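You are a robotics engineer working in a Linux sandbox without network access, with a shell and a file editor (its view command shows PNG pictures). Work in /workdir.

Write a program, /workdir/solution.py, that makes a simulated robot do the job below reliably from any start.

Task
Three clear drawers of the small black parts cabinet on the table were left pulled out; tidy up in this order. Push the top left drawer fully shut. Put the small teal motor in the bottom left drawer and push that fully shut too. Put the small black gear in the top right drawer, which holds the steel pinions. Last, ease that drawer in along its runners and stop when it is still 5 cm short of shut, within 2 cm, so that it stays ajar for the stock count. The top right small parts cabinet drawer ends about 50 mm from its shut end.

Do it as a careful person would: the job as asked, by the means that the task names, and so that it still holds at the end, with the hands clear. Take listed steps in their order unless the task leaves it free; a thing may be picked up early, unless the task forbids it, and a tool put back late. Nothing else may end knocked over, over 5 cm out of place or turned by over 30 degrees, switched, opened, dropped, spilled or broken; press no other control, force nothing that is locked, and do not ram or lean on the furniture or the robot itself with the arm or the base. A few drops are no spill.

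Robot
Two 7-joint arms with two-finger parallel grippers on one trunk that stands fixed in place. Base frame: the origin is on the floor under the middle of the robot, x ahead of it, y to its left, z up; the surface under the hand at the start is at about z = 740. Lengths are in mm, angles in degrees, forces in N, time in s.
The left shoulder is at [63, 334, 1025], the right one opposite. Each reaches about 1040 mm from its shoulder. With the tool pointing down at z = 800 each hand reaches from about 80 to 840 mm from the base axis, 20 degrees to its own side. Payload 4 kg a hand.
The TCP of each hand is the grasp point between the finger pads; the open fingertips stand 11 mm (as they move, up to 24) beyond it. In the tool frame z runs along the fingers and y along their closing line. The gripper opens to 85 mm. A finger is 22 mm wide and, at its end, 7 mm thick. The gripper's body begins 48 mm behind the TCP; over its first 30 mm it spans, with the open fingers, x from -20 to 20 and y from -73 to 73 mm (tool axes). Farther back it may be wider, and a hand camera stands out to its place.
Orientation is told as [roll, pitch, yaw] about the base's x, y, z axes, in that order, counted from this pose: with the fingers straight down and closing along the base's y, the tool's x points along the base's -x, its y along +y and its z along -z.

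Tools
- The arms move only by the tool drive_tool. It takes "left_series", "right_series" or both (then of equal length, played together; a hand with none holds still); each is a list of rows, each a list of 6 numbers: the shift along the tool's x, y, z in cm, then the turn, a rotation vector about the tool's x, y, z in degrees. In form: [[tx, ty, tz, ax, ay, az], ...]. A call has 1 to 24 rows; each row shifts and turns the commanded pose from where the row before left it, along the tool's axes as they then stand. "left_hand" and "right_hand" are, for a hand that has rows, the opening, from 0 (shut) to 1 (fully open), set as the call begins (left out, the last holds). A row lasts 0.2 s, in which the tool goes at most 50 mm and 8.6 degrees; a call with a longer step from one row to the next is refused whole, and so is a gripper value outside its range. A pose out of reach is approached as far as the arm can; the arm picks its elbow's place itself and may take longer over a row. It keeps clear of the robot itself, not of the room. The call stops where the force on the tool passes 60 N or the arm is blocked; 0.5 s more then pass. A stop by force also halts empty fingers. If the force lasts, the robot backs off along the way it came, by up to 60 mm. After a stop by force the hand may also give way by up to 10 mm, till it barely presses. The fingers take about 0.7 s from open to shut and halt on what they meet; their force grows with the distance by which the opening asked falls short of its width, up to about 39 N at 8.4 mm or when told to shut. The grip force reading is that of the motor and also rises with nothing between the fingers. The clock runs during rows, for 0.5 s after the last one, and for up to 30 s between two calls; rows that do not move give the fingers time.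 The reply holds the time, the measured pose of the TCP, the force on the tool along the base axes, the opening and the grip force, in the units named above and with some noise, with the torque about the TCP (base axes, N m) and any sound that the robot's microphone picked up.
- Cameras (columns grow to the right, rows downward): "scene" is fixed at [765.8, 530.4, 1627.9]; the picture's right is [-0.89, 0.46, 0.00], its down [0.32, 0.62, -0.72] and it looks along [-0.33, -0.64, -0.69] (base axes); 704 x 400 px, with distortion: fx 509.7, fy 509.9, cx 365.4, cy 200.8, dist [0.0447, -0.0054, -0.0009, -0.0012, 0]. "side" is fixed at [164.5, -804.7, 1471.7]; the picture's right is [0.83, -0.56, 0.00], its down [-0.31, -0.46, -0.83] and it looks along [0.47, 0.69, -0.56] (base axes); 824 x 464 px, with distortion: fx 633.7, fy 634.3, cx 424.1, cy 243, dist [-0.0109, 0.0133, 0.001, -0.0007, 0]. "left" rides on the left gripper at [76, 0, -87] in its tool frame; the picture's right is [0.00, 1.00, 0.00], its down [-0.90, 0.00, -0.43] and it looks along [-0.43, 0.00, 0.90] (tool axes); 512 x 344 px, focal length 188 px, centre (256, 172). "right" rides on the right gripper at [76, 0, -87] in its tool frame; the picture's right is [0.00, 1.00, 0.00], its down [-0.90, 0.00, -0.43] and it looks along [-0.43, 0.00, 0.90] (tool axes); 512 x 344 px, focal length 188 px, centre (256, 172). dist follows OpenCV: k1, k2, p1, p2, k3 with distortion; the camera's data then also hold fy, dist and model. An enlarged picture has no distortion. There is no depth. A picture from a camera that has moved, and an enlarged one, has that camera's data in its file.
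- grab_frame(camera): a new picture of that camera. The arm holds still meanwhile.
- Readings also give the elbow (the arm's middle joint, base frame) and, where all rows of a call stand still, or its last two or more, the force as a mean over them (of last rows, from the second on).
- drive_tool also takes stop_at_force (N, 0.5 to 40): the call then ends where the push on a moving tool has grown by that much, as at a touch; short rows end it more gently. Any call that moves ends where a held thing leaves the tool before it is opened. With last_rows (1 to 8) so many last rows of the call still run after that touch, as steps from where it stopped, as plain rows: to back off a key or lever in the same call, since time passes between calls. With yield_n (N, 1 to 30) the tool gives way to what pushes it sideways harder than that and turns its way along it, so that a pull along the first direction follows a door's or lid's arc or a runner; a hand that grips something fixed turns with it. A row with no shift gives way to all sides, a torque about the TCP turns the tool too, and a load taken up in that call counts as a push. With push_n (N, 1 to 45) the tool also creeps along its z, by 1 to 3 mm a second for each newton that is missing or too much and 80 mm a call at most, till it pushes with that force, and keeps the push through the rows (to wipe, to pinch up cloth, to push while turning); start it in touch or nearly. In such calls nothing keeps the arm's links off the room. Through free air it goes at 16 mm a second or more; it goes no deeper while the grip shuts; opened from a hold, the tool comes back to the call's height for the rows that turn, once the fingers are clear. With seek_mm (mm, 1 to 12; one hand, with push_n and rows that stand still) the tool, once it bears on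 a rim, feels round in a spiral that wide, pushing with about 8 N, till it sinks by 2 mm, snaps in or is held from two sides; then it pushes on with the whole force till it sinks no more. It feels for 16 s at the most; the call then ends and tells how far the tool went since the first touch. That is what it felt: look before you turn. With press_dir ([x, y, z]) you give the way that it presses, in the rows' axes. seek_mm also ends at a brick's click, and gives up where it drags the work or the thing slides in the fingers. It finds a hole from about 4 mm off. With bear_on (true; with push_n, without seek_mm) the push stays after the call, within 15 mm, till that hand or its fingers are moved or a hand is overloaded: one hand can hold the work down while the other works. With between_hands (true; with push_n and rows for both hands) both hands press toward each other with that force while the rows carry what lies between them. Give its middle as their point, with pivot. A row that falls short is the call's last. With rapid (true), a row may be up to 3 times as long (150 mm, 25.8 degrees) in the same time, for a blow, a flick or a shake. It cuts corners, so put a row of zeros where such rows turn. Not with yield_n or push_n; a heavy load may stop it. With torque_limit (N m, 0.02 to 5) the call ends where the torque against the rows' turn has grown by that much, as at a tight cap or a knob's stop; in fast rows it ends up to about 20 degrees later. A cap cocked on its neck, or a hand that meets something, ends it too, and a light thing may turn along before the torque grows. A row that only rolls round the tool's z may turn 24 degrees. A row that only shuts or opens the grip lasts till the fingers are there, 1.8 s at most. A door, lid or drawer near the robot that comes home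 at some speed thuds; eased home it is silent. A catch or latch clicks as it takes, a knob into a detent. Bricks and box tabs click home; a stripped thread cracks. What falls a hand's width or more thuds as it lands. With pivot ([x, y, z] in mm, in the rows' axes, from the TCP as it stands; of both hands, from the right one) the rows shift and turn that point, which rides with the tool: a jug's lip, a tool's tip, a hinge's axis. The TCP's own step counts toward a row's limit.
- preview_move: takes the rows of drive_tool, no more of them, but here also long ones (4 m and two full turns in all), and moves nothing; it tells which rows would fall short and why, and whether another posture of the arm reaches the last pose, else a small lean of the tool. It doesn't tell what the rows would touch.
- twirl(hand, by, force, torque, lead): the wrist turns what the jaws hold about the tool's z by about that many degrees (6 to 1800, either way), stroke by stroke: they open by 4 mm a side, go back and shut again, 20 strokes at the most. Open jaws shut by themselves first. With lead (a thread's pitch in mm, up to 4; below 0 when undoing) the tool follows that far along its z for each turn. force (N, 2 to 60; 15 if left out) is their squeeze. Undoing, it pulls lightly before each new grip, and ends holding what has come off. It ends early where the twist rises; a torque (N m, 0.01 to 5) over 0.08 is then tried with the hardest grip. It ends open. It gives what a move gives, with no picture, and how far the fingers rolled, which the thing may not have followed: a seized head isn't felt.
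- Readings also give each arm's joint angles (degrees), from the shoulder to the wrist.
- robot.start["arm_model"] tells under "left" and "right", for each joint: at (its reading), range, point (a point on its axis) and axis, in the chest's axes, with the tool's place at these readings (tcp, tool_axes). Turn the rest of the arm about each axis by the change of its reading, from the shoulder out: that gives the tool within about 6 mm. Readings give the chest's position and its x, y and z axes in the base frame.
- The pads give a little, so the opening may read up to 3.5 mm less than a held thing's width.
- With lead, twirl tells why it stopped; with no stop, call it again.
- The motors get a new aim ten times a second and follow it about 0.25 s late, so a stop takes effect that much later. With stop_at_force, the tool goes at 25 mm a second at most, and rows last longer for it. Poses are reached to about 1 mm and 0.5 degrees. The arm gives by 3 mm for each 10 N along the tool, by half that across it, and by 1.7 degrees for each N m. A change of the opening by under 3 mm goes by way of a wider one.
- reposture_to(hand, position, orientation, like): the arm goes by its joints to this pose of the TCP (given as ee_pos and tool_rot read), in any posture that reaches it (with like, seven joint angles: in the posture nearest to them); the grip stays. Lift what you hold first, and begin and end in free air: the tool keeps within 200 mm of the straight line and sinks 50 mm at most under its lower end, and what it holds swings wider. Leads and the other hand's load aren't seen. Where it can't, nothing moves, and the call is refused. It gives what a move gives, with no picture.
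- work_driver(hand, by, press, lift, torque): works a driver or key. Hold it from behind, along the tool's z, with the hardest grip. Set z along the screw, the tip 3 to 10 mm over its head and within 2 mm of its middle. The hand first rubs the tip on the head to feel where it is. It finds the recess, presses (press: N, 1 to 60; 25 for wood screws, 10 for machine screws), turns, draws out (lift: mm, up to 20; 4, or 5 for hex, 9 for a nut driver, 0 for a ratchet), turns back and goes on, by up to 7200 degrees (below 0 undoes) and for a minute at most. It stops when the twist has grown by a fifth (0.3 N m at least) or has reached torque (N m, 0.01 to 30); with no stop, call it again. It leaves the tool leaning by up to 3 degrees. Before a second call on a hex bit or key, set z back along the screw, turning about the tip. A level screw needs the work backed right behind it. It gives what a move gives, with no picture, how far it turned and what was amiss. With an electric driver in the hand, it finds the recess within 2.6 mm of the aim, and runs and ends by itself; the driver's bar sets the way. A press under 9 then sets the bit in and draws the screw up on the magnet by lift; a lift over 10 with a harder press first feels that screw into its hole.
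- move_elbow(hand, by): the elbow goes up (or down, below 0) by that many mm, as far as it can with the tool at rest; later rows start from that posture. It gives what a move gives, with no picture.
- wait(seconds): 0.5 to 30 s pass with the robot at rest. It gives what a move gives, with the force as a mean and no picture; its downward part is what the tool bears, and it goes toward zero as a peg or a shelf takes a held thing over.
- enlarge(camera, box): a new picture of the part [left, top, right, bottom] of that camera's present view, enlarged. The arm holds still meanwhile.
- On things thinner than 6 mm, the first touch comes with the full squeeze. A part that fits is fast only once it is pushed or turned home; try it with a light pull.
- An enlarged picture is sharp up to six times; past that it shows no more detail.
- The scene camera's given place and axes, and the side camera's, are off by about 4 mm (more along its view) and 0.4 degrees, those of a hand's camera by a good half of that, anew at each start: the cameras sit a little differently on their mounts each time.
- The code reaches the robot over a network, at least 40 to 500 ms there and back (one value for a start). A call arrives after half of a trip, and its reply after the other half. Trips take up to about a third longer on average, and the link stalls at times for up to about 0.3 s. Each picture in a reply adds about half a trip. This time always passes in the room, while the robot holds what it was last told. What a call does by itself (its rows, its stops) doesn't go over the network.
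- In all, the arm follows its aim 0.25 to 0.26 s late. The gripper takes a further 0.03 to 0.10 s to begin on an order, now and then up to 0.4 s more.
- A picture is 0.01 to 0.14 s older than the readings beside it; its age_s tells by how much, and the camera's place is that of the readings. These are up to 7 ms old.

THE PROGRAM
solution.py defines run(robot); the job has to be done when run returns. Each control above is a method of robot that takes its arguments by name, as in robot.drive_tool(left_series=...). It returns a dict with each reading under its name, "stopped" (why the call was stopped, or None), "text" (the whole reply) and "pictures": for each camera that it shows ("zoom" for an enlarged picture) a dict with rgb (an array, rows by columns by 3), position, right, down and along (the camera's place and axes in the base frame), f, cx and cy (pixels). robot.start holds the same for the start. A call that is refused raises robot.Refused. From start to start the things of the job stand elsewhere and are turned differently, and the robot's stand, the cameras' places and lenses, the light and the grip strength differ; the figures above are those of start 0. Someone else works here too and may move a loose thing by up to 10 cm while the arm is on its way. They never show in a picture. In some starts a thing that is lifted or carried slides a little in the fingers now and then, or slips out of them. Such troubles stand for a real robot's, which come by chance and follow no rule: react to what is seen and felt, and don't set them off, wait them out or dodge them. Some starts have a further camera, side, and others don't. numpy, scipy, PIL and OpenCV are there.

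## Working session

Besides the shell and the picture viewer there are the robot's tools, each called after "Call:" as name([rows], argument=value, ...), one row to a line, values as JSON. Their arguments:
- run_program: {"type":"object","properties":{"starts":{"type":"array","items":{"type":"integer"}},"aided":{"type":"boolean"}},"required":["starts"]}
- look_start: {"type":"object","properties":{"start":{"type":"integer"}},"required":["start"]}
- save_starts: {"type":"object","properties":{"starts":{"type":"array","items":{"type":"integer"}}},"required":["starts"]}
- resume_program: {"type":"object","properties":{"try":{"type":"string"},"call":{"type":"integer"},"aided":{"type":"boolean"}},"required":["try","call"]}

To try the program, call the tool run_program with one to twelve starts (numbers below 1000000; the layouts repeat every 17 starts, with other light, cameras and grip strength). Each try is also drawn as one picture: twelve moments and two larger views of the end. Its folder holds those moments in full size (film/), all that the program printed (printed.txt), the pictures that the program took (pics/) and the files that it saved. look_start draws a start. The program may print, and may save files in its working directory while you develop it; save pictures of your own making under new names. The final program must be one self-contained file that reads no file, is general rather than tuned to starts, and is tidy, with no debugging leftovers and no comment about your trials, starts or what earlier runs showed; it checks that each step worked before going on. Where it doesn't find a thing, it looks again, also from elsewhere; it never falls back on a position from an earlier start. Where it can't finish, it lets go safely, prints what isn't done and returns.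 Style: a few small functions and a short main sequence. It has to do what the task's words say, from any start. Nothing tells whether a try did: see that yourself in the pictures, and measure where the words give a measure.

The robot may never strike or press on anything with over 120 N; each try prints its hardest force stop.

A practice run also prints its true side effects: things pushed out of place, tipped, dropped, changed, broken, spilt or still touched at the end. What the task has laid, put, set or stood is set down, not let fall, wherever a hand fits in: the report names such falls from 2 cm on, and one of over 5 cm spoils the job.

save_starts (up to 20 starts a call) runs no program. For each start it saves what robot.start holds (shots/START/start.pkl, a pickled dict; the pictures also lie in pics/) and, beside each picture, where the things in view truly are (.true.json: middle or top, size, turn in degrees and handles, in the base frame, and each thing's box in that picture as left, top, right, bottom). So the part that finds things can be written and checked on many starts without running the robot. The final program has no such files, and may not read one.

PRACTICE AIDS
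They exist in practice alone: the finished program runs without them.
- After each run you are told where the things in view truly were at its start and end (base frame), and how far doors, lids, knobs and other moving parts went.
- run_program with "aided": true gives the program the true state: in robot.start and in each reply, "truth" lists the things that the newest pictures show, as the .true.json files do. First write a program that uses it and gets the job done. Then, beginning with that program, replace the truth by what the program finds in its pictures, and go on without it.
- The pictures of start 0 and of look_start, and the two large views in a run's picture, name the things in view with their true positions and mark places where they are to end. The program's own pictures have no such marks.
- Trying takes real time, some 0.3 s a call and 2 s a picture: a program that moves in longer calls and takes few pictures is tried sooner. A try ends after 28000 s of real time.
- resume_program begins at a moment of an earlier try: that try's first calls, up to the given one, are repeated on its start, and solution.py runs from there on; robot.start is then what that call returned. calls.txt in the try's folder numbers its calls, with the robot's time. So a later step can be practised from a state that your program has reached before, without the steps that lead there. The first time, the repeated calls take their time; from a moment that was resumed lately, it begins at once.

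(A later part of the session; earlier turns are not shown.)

```bash
cd /workdir; cat dev/main.py
```

```text
"""Tidy the small parts cabinet: stow the motor and the gear, shut two drawers, leave one ajar.

Lengths are in mm and angles in degrees. A pose is the point between the fingertips with the
tool's axes. The cabinet's frame starts on the table under the middle of its front, with x into
the cabinet and y to the left.
"""
from collections import namedtuple
from itertools import combinations, product, starmap

import cv2
import numpy as np
from scipy.spatial.transform import Rotation

UP = np.array([0, 0, 1.0])
TABLE = 740
CLEAR = 1130  # fingertips this high pass over everything on and beside the table
TIP, WRIST = 23, 332.5  # from the TCP to the fingertips, and from those back to the wrist
OPEN = 85
TOOL_DOWN = np.diag([-1.0, 1, -1])
HAND_CAMERA = {'position': np.array([76, 0, -87.0]), 'right': np.array([0, 1.0, 0]),
               'down': np.array([-0.902, 0, -0.431]), 'along': np.array([-0.431, 0, 0.902])}

Drawer = namedtuple('Drawer', 'name y floor')
TOP_LEFT, TOP_RIGHT = Drawer('top left', 57, 166.5), Drawer('top right', -57, 166.5)
BOTTOM_LEFT = Drawer('bottom left', 57, 11.5)
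PULLED_OUT = (TOP_LEFT, BOTTOM_LEFT, TOP_RIGHT)
LEFT_SHUT = (Drawer('middle left', 57, 89), Drawer('middle right', -57, 89),
             Drawer('bottom right', -57, 11.5))
CABINET_TOP, CABINET_DEPTH = 238, 150
LABEL_UP, LIP_UP, LIP_OUT = 48.5, 34.5, 17  # over a drawer's floor, and before its front
AJAR = 50

# shade: weights of red, green and blue that make it darker than what it lies on; faintest: the
# least clarity at which it counts as seen; low, short: how far over its foot and short of its
# middle the pads' lowest corners grip it
Thing = namedtuple('Thing', 'name length width height shade faintest low short')
MOTOR = Thing('motor', 58, 36, 32, (2.5, 0, -2.5), 0.24, 14, 2)
GEAR = Thing('gear', 38, 38, 13, (1, 0, 0), 0.45, 3, 10)
Sighting = namedtuple('Sighting', 'foot yaw clarity picture')


class Setback(Exception):
    """A step did not work; the text tells why."""


# ---------------------------------------------------------------- geometry

def turn(yaw):
    return Rotation.from_rotvec(np.multiply.outer(yaw, UP), degrees=True).as_matrix()


def aim(yaw, tilt, spin=0):
    """Tool axes with the camera on top and the fingers leaning from straight down toward yaw."""
    lean = Rotation.from_euler('y', -tilt, degrees=True).as_matrix()
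    return turn(yaw) @ lean @ TOOL_DOWN @ turn(180 + spin)


def shifted(pose, offset):
    return pose[0] + offset, pose[1]


def overhead(pose):
    return shifted(pose, max(CLEAR - pose[0][2], 0) * UP)


def apart(a, b):
    return np.linalg.norm(np.subtract(a, b))


def grid(xs, ys, z):
    return np.stack(np.broadcast_arrays(np.asarray(xs, float)[:, None], ys, z), -1)


class Cabinet:
    def __init__(self, origin, yaw, openings=None):
        self.origin, self.yaw, self.openings = origin, yaw, openings

    def at(self, x, y, z):
        return self.origin + turn(self.yaw) @ [x, y, z]


# ---------------------------------------------------------------- reading pictures

def project(picture, points):
    offset = points - picture['position']
    depth = np.maximum(offset @ picture['along'], 1)
    x, y = offset @ picture['right'] / depth, offset @ picture['down'] / depth
    k1, k2, *_ = picture.get('dist', (0, 0))
    r = np.minimum(x * x + y * y, 1)
    scale = picture['f'] * (1 + k1 * r + k2 * r * r)
    return picture['cx'] + scale * x, picture['cy'] + scale * y


def sample(picture, image, points):
    """The image's values at these points of the room; NaN outside the picture."""
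    u, v = (np.float32(a).reshape(len(a), -1) for a in project(picture, points))
    values = cv2.remap(image, u, v, cv2.INTER_LINEAR, borderValue=(np.nan,) * 3)
    return values.reshape(points.shape[:-1] + image.shape[2:])


def colours(picture):
    """Logarithms, so that differences don't depend on the light or the camera's colour cast."""
    return np.log(np.float32(picture['rgb']) + 10)


def brightness(picture):
    return colours(picture).mean(2)


def disc(size):
    return cv2.getStructuringElement(cv2.MORPH_ELLIPSE, (max(int(size) | 1, 3),) * 2)


def best_of(score, centre, *steps):
    """The best point of a grid round centre."""
    tries = centre + np.stack(np.meshgrid(*steps), -1).reshape(-1, len(steps))
    scores = np.concatenate([score(part) for part in np.array_split(tries, len(tries) // 9999 + 1)])
    return tries[scores.argmax()]


def peaks(scores, points, count, spacing):
    """The highest-scoring points, as indices, no two of them nearer than spacing."""
    scores = np.nan_to_num(scores, nan=-1)
    for _ in range(count):
        index = np.unravel_index(scores.argmax(), scores.shape)
        if scores[index] <= 0:
            return
        yield index
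        scores[np.linalg.norm(points - points[index], axis=-1) < spacing] = -1


def outline_score(contrast):
    """Contrasts along four sides to one score, which needs every side to show."""
    sides = np.nan_to_num(contrast).mean(-1)
    return (sides.mean(-1) + sides.min(-1)) / 2


def mount_error(picture):
    """How far a hand camera sits off its given place, in its own axes, by the open finger pads."""
    edges = [  # from, to, toward the lighter side, toward the darker side; in the tool's frame
        ((11, 42.5, -24), (11, 42.5, 7), (0, 1, 0), (-1, 0, 0)),
        ((11, 43.5, -26), (11, 48.5, -26), (0, 0, 1), (-1, 0, 0)),
        ((11, 49.5, -24), (11, 49.5, -4), (0, -1, 0), (0, 1, 0)),
        ((-11, 42.5, -22), (-11, 42.5, 5), (-1.5, 0, 0), (1.5, 0, 0)),
        ((-6, 42.5, 11), (6, 42.5, 11), (0, -1, 0), (0, 1, 0))]
    probes = np.array([[(np.linspace(a, b, 8) + 0.7 * np.array(side)) * [1, finger, 1]
                        for side in sides] for a, b, *sides in edges for finger in (1, -1)])
    grey = np.float32(picture['rgb']).mean(2)

    def score(errors):
        seen = sample({**picture, **HAND_CAMERA}, grey, probes - errors[:, None, None, None])
        contrast = (seen[:, :, 0] - seen[:, :, 1]).mean(-1)
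        return (np.clip(contrast, -15, 25) + contrast / 10).mean(-1)

    error = best_of(score, 0, *[np.arange(-12, 12.1)] * 3)
    error = best_of(score, error, *[np.arange(-1.5, 1.6, 0.25)] * 3)
    return [HAND_CAMERA[axis] @ error for axis in ('right', 'down', 'along')]


def dark_top_score(picture, points):
    """How well the cabinet's dark top, centred on each point of a 5 mm grid, fits the picture."""
    plan = np.nan_to_num(sample(picture, brightness(picture), points), nan=1e4)
    score = 0
    for axis, strip, half in ((0, (41, 3), 15), (1, (3, 25), 24)):
        mean = cv2.blur(plan, strip)
        mean[mean > 7] = np.nan
        for side in (1, -1):
            contrast = np.roll(mean, side * (half + 2), axis) - np.roll(mean, side * (half - 2), axis)
            score += np.nan_to_num(np.clip(contrast, -0.3, 0.5))
    return score


def cabinet_guesses(pictures):
    yaws = np.arange(-70, 71, 5)
    plan = grid(np.arange(400, 1300, 5), np.arange(-900, 900, 5), TABLE + CABINET_TOP)
    tops = np.array([plan @ turn(yaw).T for yaw in yaws])
    scores = np.array([sum(dark_top_score(p, top) for p in pictures) for top in tops])
    return [Cabinet(tops[i] - turn(yaws[i[0]]) @ [CABINET_DEPTH / 2, 0, CABINET_TOP], yaws[i[0]])
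            for i in peaks(scores, tops, 3, 100)]


def label_scores(picture, image, middles, yaw, band):
    """How much brighter than its surroundings a drawer's label would be at each of the middles."""
    def border(grow):
        sides = [np.linspace((0, -27, s * (7 + grow)), (0, 27, s * (7 + grow)), 8) for s in (1, -1)]
        ends = [np.linspace((0, s * (31 + grow), -4), (0, s * (31 + grow), 4), 8) for s in (1, -1)]
        return sample(picture, image, middles[..., None, None, :] + (sides + ends) @ turn(yaw).T)
    return outline_score(border(-band) - border(band))


def read_labels(picture, cabinet):
    """Fit the cabinet and its drawers' openings to the labels; also tell how clearly each shows."""
    pixels_per_mm = picture['f'] / apart(cabinet.origin, picture['position'])
    blank = cv2.morphologyEx(brightness(picture), cv2.MORPH_CLOSE, disc(3.5 * pixels_per_mm))
    for step, band in ((2, 2.2), (0.5, 1)):
        xs, ys, fits = np.arange(-150, 30, step), step * np.arange(-12, 13), []
        for yaw in cabinet.yaw + step * np.arange(-4, 5):
            scores = {d: label_scores(picture, blank, cabinet.origin + grid(
                xs, ys + d.y, d.floor + LABEL_UP) @ turn(yaw).T, yaw, band)
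                for d in PULLED_OUT + LEFT_SHUT}
            front = sum(np.maximum(scores[d], 0) for d in LEFT_SHUT) * (abs(xs) <= 12 * step)[:, None]
            total = front + sum(scores[d].max(0) for d in PULLED_OUT)
            i, j = np.unravel_index(total.argmax(), total.shape)
            openings = {d: xs[i] - xs[scores[d][:, j].argmax()] for d in PULLED_OUT}
            clarity = {'front': front[i, j], **{d: scores[d][:, j].max() for d in PULLED_OUT}}
            origin = cabinet.origin + turn(yaw) @ [xs[i], ys[j], 0]
            fits.append((total[i, j], Cabinet(origin, yaw, openings), clarity))
        _, cabinet, clarity = max(fits, key=lambda fit: fit[0])
    return cabinet, clarity


def has_colour(thing, difference, slack=0.0):
    """Whether this is the thing's colour, as a difference from what it lies on."""
    red, green, blue = np.moveaxis(difference, -1, 0)
    if thing == MOTOR:
        return (0.1 - slack < green - red) & (green - red < 0.5) & (blue - green > 0.04 - slack)
    return (green < -0.6 + slack) & (abs(green - red) < 0.13) & (abs(blue - green) < 0.15)


def rim(thing):
    """Points round the thing's foot, as four sides of eight, and a step outward from each."""
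    if thing == GEAR:
        outward = turn(np.arange(32) * 360 / 32)[:, :, 0].reshape(4, 8, 3)
        return outward * thing.width / 2, outward
    sides = turn([0, 90, 180, 270])[:, None]
    points = sides[..., 0] + sides[..., 1] * np.linspace(-0.75, 0.75, 8)[:, None]
    outward = sides[..., 0].repeat(8, 1) * [2.2, 1, 1]  # longer at the ends, to span the grey cap
    return points * [thing.length / 2, thing.width / 2, 0], outward


def likeness(picture, image, thing, foot, yaw):
    """From 0 to 1: whether the thing's colour shows there, and doesn't go on as on a larger thing."""
    top = np.concatenate([rim(thing)[0] * k for k in (0.5, 0.7, 0.85)]).reshape(-1, 3) @ turn(yaw).T
    own = sample(picture, image, foot + top + thing.height * UP)
    own = own[np.argsort(own @ thing.shade)[:len(own) // 2]].mean(0)
    ring = turn(np.arange(0, 360, 3))[:, :2, 0] @ [picture['right'], picture['down']]
    around = sample(picture, image, foot + thing.height / 2 * UP + (thing.length / 2 + 25) * ring)
    ground = np.nanpercentile(around, 70 if thing == GEAR else 50, axis=0)
    sprawl = np.mean((around - (own + ground) / 2) @ thing.shade < 0) if thing == MOTOR else 0
    return has_colour(thing, own - ground) * max(1 - 3 * sprawl, 0)


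def fit_outline(picture, thing, near, span):
    """The thing's best fit within span of a point on the surface that it would lie on."""
    pixels_per_mm = picture['f'] / apart(near, picture['position'])
    image = cv2.GaussianBlur(colours(picture), (0, 0), max(0.7 * pixels_per_mm, 0.5))
    shades, (edge, outward) = image @ np.float32(thing.shade), rim(thing)

    def contrast(tries, band):
        axes = turn(tries[:, 2]).swapaxes(1, 2)[:, None]
        points, out = edge @ axes + (tries * [1, 1, 0] + near[2] * UP)[:, None, None], outward @ axes
        points[..., 2] += thing.height * (np.sum(out * (picture['position'] - points), -1) < 0)
        outside, inside = (sample(picture, shades, points + b * out) for b in (band, -band))
        return np.nan_to_num(np.clip(outside - inside, -0.3, 0.9))

    wide, fine = np.arange(-span, span + 1, 2.5), np.arange(-3, 3.1, 0.5)
    yaws = [0] if thing == GEAR else np.arange(-90, 90, 7.5)
    fit = best_of(lambda tries: outline_score(contrast(tries, 3.5)), near * [1, 1, 0], wide, wide, yaws)
    fit = best_of(lambda tries: contrast(tries, 2).mean((1, 2)), fit, fine, fine, 4 * fine)
    foot, clarity = np.array([*fit[:2], near[2]]), outline_score(contrast(fit[None], 3))[0]
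    return Sighting(foot, fit[2], clarity * likeness(picture, image, thing, foot, fit[2]), picture)


def recognise(picture, thing, near, span=25):
    seen = fit_outline(picture, thing, near, span)
    return seen if seen.clarity > thing.faintest else None


def likely_spots(picture, thing):
    """Places on the table that show a patch of about the thing's size, colour and outline."""
    points = grid(np.arange(150, 1050, 4), np.arange(-800, 800, 4), TABLE)
    plan = sample(picture, colours(picture), points + thing.height / 2 * UP)
    plan = cv2.GaussianBlur(plan, (0, 0), thing.length / 18)
    ring = (turn(np.arange(0, 360, 30)) @ [(thing.length + thing.height + 8) / 8, 0, 0])[:, :2]
    around = np.array([np.roll(plan, step, (0, 1)) for step in ring.round().astype(int)])
    contrast = np.sort(np.nan_to_num((around - plan) @ thing.shade), 0)
    scores = np.minimum(contrast[:6], 0.9).mean(0) * (contrast[4] > 0.2)
    scores *= has_colour(thing, plan - np.sort(around, 0)[8], slack=0.06)
    fits = [fit_outline(picture, thing, points[i], 15) for i in peaks(scores, points, 30, thing.length)]
    return [fit.foot for fit in sorted(fits, key=lambda fit: -fit.clarity)[:3] if fit.clarity > 0.05]


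def confirmed(one, other):
    """The nearer of two sightings, at the height where their lines of sight meet; or None."""
    def raised(seen, height):
        sight = seen.picture['position'] - seen.foot
        return seen.foot + sight * height / sight[2]

    gaps = {height: apart(raised(one, height), raised(other, height)) for height in range(0, 51, 2)}
    height = 0 if gaps[0] < 15 else min(gaps, key=gaps.get)
    if gaps[height] > 15 or apart(one.picture['position'], other.picture['position']) < 150:
        return None
    nearer = min(one, other, key=lambda seen: apart(seen.foot, seen.picture['position']))
    return nearer._replace(foot=raised(nearer, height), clarity=one.clarity + other.clarity)


def clutter(seen, azimuth):
    """How much there is to see where the open fingers would come down on either side."""
    patch = grid(np.arange(-16, 17, 2), np.r_[-74:-33:2, 34:75:2], 0) @ turn(azimuth).T + seen.foot
    return np.nanstd(sample(seen.picture, brightness(seen.picture), patch))


def free_spot(picture, cabinet, drawer, aside):
    """Of the places in the drawer that the hand fits into, the one farthest from the parts there."""
    xs, ys = np.arange(-100, 20), np.arange(-70, 71)
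    plan = grid(xs, ys + drawer.y, drawer.floor + 10) @ turn(cabinet.yaw).T + cabinet.origin
    floor = cv2.blur(np.nan_to_num(sample(picture, brightness(picture), plan), nan=4), (3, 3))
    dark = np.uint8(cv2.morphologyEx(floor, cv2.MORPH_BLACKHAT, disc(29)) > 0.2)
    parts = cv2.morphologyEx(dark, cv2.MORPH_OPEN, disc(10))
    room = np.minimum(cv2.distanceTransform(1 - parts, cv2.DIST_L2, 5), 27) + abs(ys) / 10
< truncated lines 311-357 >
...IP * axes[:, 2], axes) for tip, axes in [self.pose(), *path]]
        for (start, axes), (end, end_axes) in zip(tcps, tcps[1:]):
            spin = Rotation.from_matrix(axes.T @ end_axes).as_rotvec(degrees=True)
            n = int(max(apart(start, end) / step, np.linalg.norm(spin) / twist)) + 1
            for i in range(n):
                now = axes @ Rotation.from_rotvec(spin * i / n, degrees=True).as_matrix()
                rows.append((np.r_[(end - start) @ now / 10, spin] / n).tolist())
        return rows

    def reaches(self, path):
        if not all(275 < apart(tip - WRIST * axes[:, 2], self.shoulder) < 729 for tip, axes in path):
            return False
        reply = self.robot.preview_move(**{self.hand + '_series': self.rows(path, 1000, 360)})
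        return 'every row is in reach' in reply['text']

    def drive(self, path, step=45, **options):
        """Follow the path; tell why that stopped early, if it did."""
        rows, self.parked = self.rows(path, step, 8), False
        for i in range(0, len(rows), 24):
            self.reply = self.robot.drive_tool(**{self.hand + '_series': rows[i:i + 24]}, **options)
            if self.reply['stopped']:
                break
        return self.reply['stopped']

    def go(self, *path, step=45):
        """Follow a path through free air."""
        stopped = self.drive(path, step)
        if stopped or apart(self.pose()[0], path[-1][0]) > 15:
            raise Setback(f'the {self.hand} hand did not get there ({stopped})')

    def enter(self, pose, step=30):
        """Go where the hand has to come out the same way."""
        self.way_back.insert(0, self.pose())
        self.go(pose, step=step)

    def feel(self, pose, step, force):
        """Creep toward the pose till something touches; tell how far short of it that left the hand."""
        self.way_back.insert(0, self.pose())
        self.drive([pose], step, stop_at_force=force)
        return apart(self.pose()[0], pose[0])

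    def grip(self, gap):
        self.reply = self.robot.drive_tool(
            **{self.hand + '_series': [[0] * 6], self.hand + '_hand': min(gap / OPEN, 1)})

    def back_out(self):
        path, self.way_back = self.way_back, []
        if path and self.drive(path[:1], step=12):
            self.drive(path[:1], step=12)
        if path[1:]:
            self.drive(path[1:], step=25)

    def park(self):
        """Come out and up, open the hand and rest it high up on its own side, looking down."""
        if self.parked:
            return
        self.back_out()
        if self.pose()[0][2] < CLEAR - 20 and self.drive([overhead(self.pose())]):
            self.drive([overhead(self.pose())])
        self.grip(OPEN)
        self.reply = self.robot.reposture_to(hand=self.hand, position=[380, 370 * self.side, 1250],
                                             orientation=[0, 0, 180], like=[0, 5, 0, 65, 0, 110, 0])
        self.parked = True


class Rig:
    def __init__(self, robot):
        self.arms = [Arm(robot, 'left'), Arm(robot, 'right')]
        fixed = [Camera(robot, name) for name in ('scene', 'side') if name in robot.start['pictures']]
        self.cameras = [arm.camera for arm in self.arms] + fixed

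    def park(self):
        for arm in self.arms:
            arm.park()

    def nearest(self, point):
        return sorted(self.arms, key=lambda arm: apart(arm.shoulder, point))

    def look_out(self, x, y, inward, tilt):
        """Hold both hands high over the table, each on its own side."""
        for arm in self.arms:
            arm.go((np.array([x, y * arm.side, 1270]), aim(-inward * arm.side, tilt)))

    def calibrate(self):
        self.park()
        for arm in self.arms:
            arm.camera.error = np.array(mount_error(arm.camera.picture()))

    def close_up(self, views, point, radius):
        """An enlarged picture from the first of these arms and poses that is in reach."""
        for arm, pose in views:
            if arm.reaches([overhead(pose), pose]):
                arm.go(overhead(pose), pose)
                picture = arm.camera.close_up(point, radius)
                arm.park()
                return picture
        raise Setback('no hand gets a view of the cabinet')


# ---------------------------------------------------------------- looking

def inspect(rig, cabinet):
    """The cabinet's place and its drawers' openings, as seen from right in front of it."""
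    for back, high in ((350, 350), (375, 330), (330, 380)):
        views = [(arm, aim(cabinet.yaw + 14 * side, 35, -90 * side))
                 for arm in rig.nearest(cabinet.origin) for side in (-arm.side, arm.side)]
        views = [(arm, (cabinet.at(-back, 0, high) - axes @ [76, 0, -110], axes)) for arm, axes in views]
        seen, clarity = read_labels(rig.close_up(views, cabinet.at(-60, 0, 150), 145), cabinet)
        if min(clarity.values()) > 0.12:
            return seen
    raise Setback("the drawers' labels can't be made out")


def find_cabinet(rig):
    for lookout in ((500, 330, 15, 55), (450, 250, -10, 60), (400, 200, 25, 70)):
        rig.look_out(*lookout)
        pictures = [camera.picture() for camera in rig.cameras]
        for guess, (camera, picture) in product(cabinet_guesses(pictures), zip(rig.cameras, pictures)):
            _, clarity = read_labels(camera.close_up(guess.at(-50, 0, 140), 180, picture), guess)
            if min(clarity[TOP_LEFT], clarity[TOP_RIGHT]) > 0.17:
                rig.park()
                return inspect(rig, guess)
    raise Setback("the cabinet can't be found")


def find(rig, thing):
    """Where the thing lies: the clearest sighting that a second viewpoint agrees with."""
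    sightings = []
    for lookout in (None, (520, 220, 10, 25), (480, 330, -25, 35), (560, 200, 35, 10)):
        if lookout:
            rig.look_out(*lookout)
        for arm in rig.arms:
            picture = arm.camera.picture()
            sightings += filter(None, (recognise(arm.camera.close_up(spot, 85, picture), thing, spot)
                                       for spot in likely_spots(picture, thing)))
        if sure := list(filter(None, starmap(confirmed, combinations(sightings, 2)))):
            rig.park()
            return max(sure, key=lambda seen: seen.clarity)
    raise Setback(f"the {thing.name} can't be found")


def look_into(rig, cabinet, drawer):
    tip = cabinet.at(-150, drawer.y, CABINET_TOP + 70)
    views = [(arm, (tip, aim(cabinet.yaw, tilt))) for tilt in (30, 42, 55) for arm in rig.nearest(tip)]
    return rig.close_up(views, cabinet.at(-50, drawer.y, drawer.floor), 80)


# ---------------------------------------------------------------- doing

def push_once(rig, cabinet, drawer, goal):
    """Push on the drawer's lip with shut fingers; tell whether its catch clicked."""
    y = drawer.y + (12 if drawer == TOP_LEFT else 0)  # keeps the hand off the open drawer beside it
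    z, now = drawer.floor + LIP_UP, cabinet.openings[drawer]
    leans = ((0, 55), (0, 50), (0, 62), (-20, 55), (20, 55))
    for arm, (yaw, tilt) in product(rig.nearest(cabinet.at(0, y, z)), leans):
        def at(opening, above=0):
            return cabinet.at(-LIP_OUT - opening, y, z + above), aim(cabinet.yaw + yaw, tilt)
        if arm.reaches([overhead(at(190)), at(now + 30, 60), at(now + 15), at(goal - 6)]):
            break
    else:
        raise Setback(f'no hand reaches the {drawer.name} drawer')
    arm.grip(0)
    arm.go(overhead(at(190)))
    arm.enter(at(now + 30, 60), step=45)
    arm.enter(at(now + 15), step=20)
    if arm.feel(at(min(goal + 10, now)), step=5, force=6) < 5:
        arm.feel(at(goal or -6), step=1.5, force=6)
    clicked = 'click' in str(arm.reply.get('heard'))
    if clicked and not goal:
        inward = turn(cabinet.yaw)[:, 0]
        cabinet.origin = cabinet.origin + inward * np.clip((arm.pose()[0] - at(0)[0]) @ inward, -6, 6)
    arm.way_back = [at(goal + 25), at(goal + 60, 30), overhead(at(190))]
    arm.park()
    return clicked


def push(rig, cabinet, drawer, goal):
    """Push the drawer in till it is seen to be open by goal."""
    for _ in range(3):
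        clicked = push_once(rig, cabinet, drawer, goal)
        cabinet.openings = inspect(rig, cabinet).openings
        left = cabinet.openings[drawer] - goal
        if left < (8 if goal or clicked else 2):
            break
    if not -17 < left < (17 if goal else 8):
        raise Setback(f'the {drawer.name} drawer is open by {left + goal:.0f} mm')


def holding_pose(foot, thing, axes):
    """The pose at which the hand holds a thing that lies at foot."""
    corners = foot + thing.low * UP - thing.short * np.cross(UP, axes[:, 1])
    return corners + 11 * axes[:, 0], axes


def way_in(cabinet, drawer, thing, spot, tilt):
    """The poses that take a thing into a drawer: abreast, before, over and in it, and on its floor."""
    x, y, yaw, spin = spot
    axes = aim(cabinet.yaw + yaw, tilt, spin)
    down = holding_pose(cabinet.at(x, drawer.y + y, drawer.floor), thing, axes)
    slant = turn(cabinet.yaw) @ [-0.36 if x > -45 else 0, 0, 1]  # clears the cabinet's front
    over = shifted(down, slant * (94 - thing.low))
    before = shifted(over, turn(cabinet.yaw + yaw) @ [-170, 0, 0])
    abreast = cabinet.at(-390, drawer.y + 40, 110), aim(cabinet.yaw + yaw, 15, spin)
    return [abreast, before, over, shifted(down, slant * 35), down]


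def choose_spot(picture, cabinet, drawer, thing, attempt):
    """Where in the drawer the thing goes, with the hand's yaw and spin that fit in there."""
    if thing == MOTOR:
        return -cabinet.openings[drawer] / 2 - 1, -3, -18, 0
    x, y = free_spot(picture, cabinet, drawer, aside=13 - 3 * (attempt % 4))
    return x, y, 0.75 * y, 1.3 * y


def plan_grasp(rig, cabinet, drawer, thing, seen, spot, attempt):
    """An arm, the tool's axes for the grasp, and the way into the drawer, all in reach."""
    for flatter, tilt, arm in product((8, 16, 30), range(28 if thing == MOTOR else 24, 47, 3),
                                      rig.nearest(seen.foot)):
        path = way_in(cabinet, drawer, thing, spot, tilt)
        toward = np.degrees(np.arctan2(*(seen.foot - arm.shoulder)[1::-1]))
        if thing == MOTOR:
            along = toward + (seen.yaw - toward + 90) % 180 - 90
            azimuths = np.roll([along, along + 180], attempt // 3)
        else:
            azimuths = toward + np.roll([0, 30, -30, 60, -60, 90, -90], -attempt)
            azimuths = sorted(azimuths, key=lambda azimuth: clutter(seen, azimuth) // 0.12)
        for axes in (aim(azimuth, max(tilt - flatter, 3)) for azimuth in azimuths):
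            grasp = holding_pose(seen.foot, thing, axes)
            for route in (path, path[1:]):
                if arm.reaches([shifted(grasp, 220 * UP), grasp, shifted(grasp, 80 * UP), *route]):
                    return arm, axes, route
    raise Setback(f'no hand reaches the {thing.name}')


def holds(arm, thing):
    return thing.width - 8 < arm.gap() < thing.width + 8


def pick(arm, thing, seen, axes):
    """Take the thing, looking again on the way down; return the pose at which it was gripped."""
    def grasp():
        return holding_pose(seen.foot, thing, axes)

    def look_again(tolerance):
        again = recognise(arm.camera.close_up(seen.foot + 10 * UP, 70), thing, seen.foot)
        if not again or apart(again.foot, seen.foot) > tolerance:
            raise Setback(f'the {thing.name} is not where it was')
        return again

    arm.go(shifted(grasp(), 220 * UP))
    arm.grip(56)
    arm.go(shifted(grasp(), 75 * UP))
    seen = look_again(25)
    if thing == MOTOR:
        heading = np.degrees(np.arctan2(-axes[0, 1], axes[1, 1]))
        axes = turn((seen.yaw - heading + 90) % 180 - 90) @ axes
    arm.go(shifted(grasp(), 55 * UP), step=15)
    if arm.feel(grasp(), step=4, force=5) > thing.height / 3:
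        raise Setback(f'something is in the way beside the {thing.name}')
    look_again(thing.length / 4.5)
    arm.grip(0)
    if not holds(arm, thing):
        arm.grip(56)
        raise Setback(f'the fingers missed the {thing.name}')
    return arm.pose()


def set_down(arm, thing, pose, slack):
    """Lower the thing till it or the hand touches, and let go if that is low enough."""
    if arm.feel(pose, step=2, force=2.5) > slack or not holds(arm, thing):
        raise Setback(f'the {thing.name} did not get down')
    arm.grip(arm.gap() + 7)
    arm.back_out()


def carry(arm, thing, gripped, path):
    """Take the held thing into the drawer, or failing that back to where it lay."""
    *approach, over, inside, down = path
    lifted, arm.way_back = shifted(gripped, 80 * UP), []
    try:
        arm.go(lifted, step=20)
        if not holds(arm, thing):
            raise Setback(f'the {thing.name} slipped out')
        arm.go(*approach, step=30)
        arm.enter(over)
        arm.enter(inside, step=12)
        set_down(arm, thing, down, slack=27)
    except (Setback, arm.robot.Refused):
        arm.back_out()
        if holds(arm, thing):
            arm.drive([lifted, shifted(gripped, 25 * UP)], step=20)
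            set_down(arm, thing, gripped, slack=np.inf)
        raise


def put(rig, cabinet, thing, drawer):
    """Bring the thing into the drawer, starting over till it is seen lying there."""
    middle, why = cabinet.at(-cabinet.openings[drawer] / 2, drawer.y, drawer.floor), None
    for attempt in range(9):
        picture = look_into(rig, cabinet, drawer)
        if recognise(picture, thing, middle, span=45):
            return
        if attempt == 8:
            raise Setback(f'the {thing.name} is not in the {drawer.name} drawer ({why})')
        seen, spot = find(rig, thing), choose_spot(picture, cabinet, drawer, thing, attempt)
        arm, axes, path = plan_grasp(rig, cabinet, drawer, thing, seen, spot, attempt)
        try:
            carry(arm, thing, pick(arm, thing, seen, axes), path)
        except Setback as setback:
            why = setback
        arm.park()


def run(robot):
    rig = Rig(robot)
    steps = [('shut the top left drawer', push, TOP_LEFT, 0),
             ('put the motor in the bottom left drawer', put, MOTOR, BOTTOM_LEFT),
             ('shut the bottom left drawer', push, BOTTOM_LEFT, 0),
             ('put the gear in the top right drawer', put, GEAR, TOP_RIGHT),
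             ('leave the top right drawer ajar', push, TOP_RIGHT, AJAR)]
    try:
        rig.calibrate()
        cabinet = find_cabinet(rig)
        while steps:
            _, action, *arguments = steps[0]
            action(rig, cabinet, *arguments)
            steps.pop(0)
        print(f'Done; the top right drawer is open by {cabinet.openings[TOP_RIGHT]:.0f} mm.')
    except (Setback, robot.Refused) as reason:
        print(f'Stopped: {reason}. Not done:', '; '.join(step[0] for step in steps))
        try:
            rig.park()
        except robot.Refused as refusal:
            print(f'The hands stay where they are: {refusal}')
```

```bash
cd /workdir; sed -n 305,362p dev/main.py; cat dev/harness.py; cat summ.sh
```

```text
    xs, ys = np.arange(-100, 20), np.arange(-70, 71)
    plan = grid(xs, ys + drawer.y, drawer.floor + 10) @ turn(cabinet.yaw).T + cabinet.origin
    floor = cv2.blur(np.nan_to_num(sample(picture, brightness(picture), plan), nan=4), (3, 3))
    dark = np.uint8(cv2.morphologyEx(floor, cv2.MORPH_BLACKHAT, disc(29)) > 0.2)
    parts = cv2.morphologyEx(dark, cv2.MORPH_OPEN, disc(10))
    room = np.minimum(cv2.distanceTransform(1 - parts, cv2.DIST_L2, 5), 27) + abs(ys) / 10
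    room[(xs < -35) | (xs > -16)], room[:, abs(ys) > aside] = -1, -1
    i, j = np.unravel_index(room.argmax(), room.shape)
    return xs[i], ys[j]


# ---------------------------------------------------------------- the robot

class Camera:
    def __init__(self, robot, name):
        self.robot, self.name, self.error = robot, name, np.zeros(3)

    def corrected(self, picture):
        axes = np.array([picture[axis] for axis in ('right', 'down', 'along')])
        return {**picture, 'position': picture['position'] + self.error @ axes}

    def picture(self):
        return self.corrected(self.robot.grab_frame(camera=self.name)['pictures'][self.name])

    def close_up(self, point, radius, picture=None):
        """An enlarged picture of what lies within radius of the point, or else the whole one."""
        picture = picture or self.picture()
        middle, size = np.array(project(picture, point)), picture['rgb'].shape[1::-1]
        half = picture['f'] * radius / max((point - picture['position']) @ picture['along'], 1)
        low, high = np.clip([middle - half, middle + half], 0, size).astype(int)
        if min(high - low) < 16:
            return picture
        reply = self.robot.enlarge(camera=self.name, box=[*low.tolist(), *high.tolist()])
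        return self.corrected(reply['pictures']['zoom'])


class Arm:
    def __init__(self, robot, hand):
        self.robot, self.hand, self.camera = robot, hand, Camera(robot, hand)
        self.side = 1 if hand == 'left' else -1
        self.shoulder = np.add(robot.start['chest position'], [63, 334 * self.side, 0])
        self.reply, self.way_back, self.parked = robot.start, [], False

    def pose(self):
        axes = Rotation.from_euler('xyz', self.reply[self.hand + '_tool_rot'], degrees=True)
        axes = axes.as_matrix() @ TOOL_DOWN
        return self.reply[self.hand + '_ee_pos'] + TIP * axes[:, 2], axes

    def gap(self):
        return self.reply[self.hand + '_finger_gap']

    def rows(self, path, step, twist):
        rows, tcps = [], [(tip - TIP * axes[:, 2], axes) for tip, axes in [self.pose(), *path]]
        for (start, axes), (end, end_axes) in zip(tcps, tcps[1:]):
            spin = Rotation.from_matrix(axes.T @ end_axes).as_rotvec(degrees=True)
            n = int(max(apart(start, end) / step, np.linalg.norm(spin) / twist)) + 1
            for i in range(n):
                now = axes @ Rotation.from_rotvec(spin * i / n, degrees=True).as_matrix()


# ---- development harness
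import time as _time, pickle as _pickle, traceback as _tb
_log = open('log.txt', 'w'); _T = {}; _last = {}
def _p(*a): _log.write(' '.join(map(str, a)) + '\n'); _log.flush()
def _r(a, n=1): return np.round(np.asarray(a, float), n).tolist()
_NAME = {'motor': 'spare motor', 'gear': 'small spur gear'}
class _Proxy:
    def __init__(s, robot): s._robot = robot; s.start = robot.start; s.Refused = robot.Refused; s.n = 0; s.note(robot.start)
    def note(s, r):
        for t in r.get('truth', []): _T[t['name']] = t
    def __getattr__(s, name):
        def call(**kw):
            s.n += 1; _last['n'] = s.n
            try: r = getattr(s._robot, name)(**kw)
            except s.Refused as e: _p(f'  #{s.n} REFUSED', name, e); raise
            s.note(r)
            if name == 'preview_move':
                if 'every row is in reach' not in r['text']: _p(f'  #{s.n} preview', r['text'][:200])
            elif name in ('drive_tool', 'reposture_to'):
                h = kw.get('hand') or ('left' if 'left_series' in kw else 'right')
                R = Rotation.from_euler('xyz', r[h + '_tool_rot'], degrees=True).as_matrix() @ TOOL_DOWN
                _p(f"  #{s.n} t={r['time_s']} {h[0]}", 'park' if name[0] == 'r' else ('grip' if h + '_hand' in kw else 'feel' if 'stop_at_force' in kw else 'go'), _r(r[h + '_ee_pos'] + TIP * R[:, 2]), 'gap', r[h + '_finger_gap'],
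                   'j', np.round(r[h + '_joint angles']).astype(int).tolist(), 'elb', round(r[h + '_elbow'][2]), (r['stopped'] or '').replace('the force on the tool changed by as much as was asked', 'touch').split(';')[0], r.get('heard') or '')
            return r
        return call
def _wrap(name, show):
    f = globals()[name]
    def g(*a, **k):
        t = _time.process_time(); r = f(*a, **k); _p(f"{name}[#{_last.get('n')} {_time.process_time() - t:.1f}s]", show(r, *a, **k)); return r
    globals()[name] = g
def _cab(c): return f"{_r(c.origin[:2])} yaw {c.yaw} {c.openings and _r(list(c.openings.values()))}"
def _true(thing): t = _T.get(_NAME[thing.name]); return t and (t['centre'], t['yaw'], t['tilt'])
_wrap('mount_error', lambda r, *a: _r(r))
_wrap('cabinet_guesses', lambda r, *a: [_cab(c) for c in r])
_wrap('read_labels', lambda r, *a: (_cab(r[0]), _r(list(r[1].values()), 2), [_T[n].get('now') for n in (d.name + ' small parts cabinet drawer' for d in PULLED_OUT) if n in _T]))
_rec = open('rec.pkl', 'wb')
def _show_rec(r, p, th, near, span=25):
    _pickle.dump((dict(p), th.name, near, span, _true(th)), _rec); _rec.flush(); f = fit_outline(p, th, near, span)
    return th.name, 'near', _r(near, 0), 'YES' if r else 'no', _r(f.foot), float(f.yaw), round(float(f.clarity), 2), _true(th)
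_wrap('recognise', _show_rec)
_wrap('choose_spot', lambda r, *a: _r(r))
_wrap('plan_grasp', lambda r, *a: (r[0].hand, 'az', round(np.degrees(np.arctan2(r[1][1, 2], r[1][0, 2]))), 'lean', round(np.degrees(np.arccos(-r[1][2, 2]))), 'tilt', round(np.degrees(np.arccos(-r[2][0][1][2, 2]))), 'down', _r(r[2][-1][0]), 'legs', len(r[2])))
_wrap('find', lambda r, rig, th: (_r(r.foot), float(r.yaw), _true(th)))
def _init(self, text): Exception.__init__(self, text); _p('SETBACK', text)
Setback.__init__ = _init
_run = run
def run(robot):
    try: _run(_Proxy(robot))
    except Exception: _p(_tb.format_exc()); raise
#!/bin/bash
for d in runs/$1_start*; do echo "== $d"; grep -h "SETBACK\|REFUSED\|left the tool\|thud\|plan_grasp\|^find\|Traceback" $d/log.txt | grep -v "^SETBACK.*left the tool" | sed -E "s/j \[[^]]*\] elb [0-9]+//; s/'down', \[[^]]*\], //; s/\[#([0-9]+) [0-9.]+s\]/#\1/" | cut -c1-150; done
```

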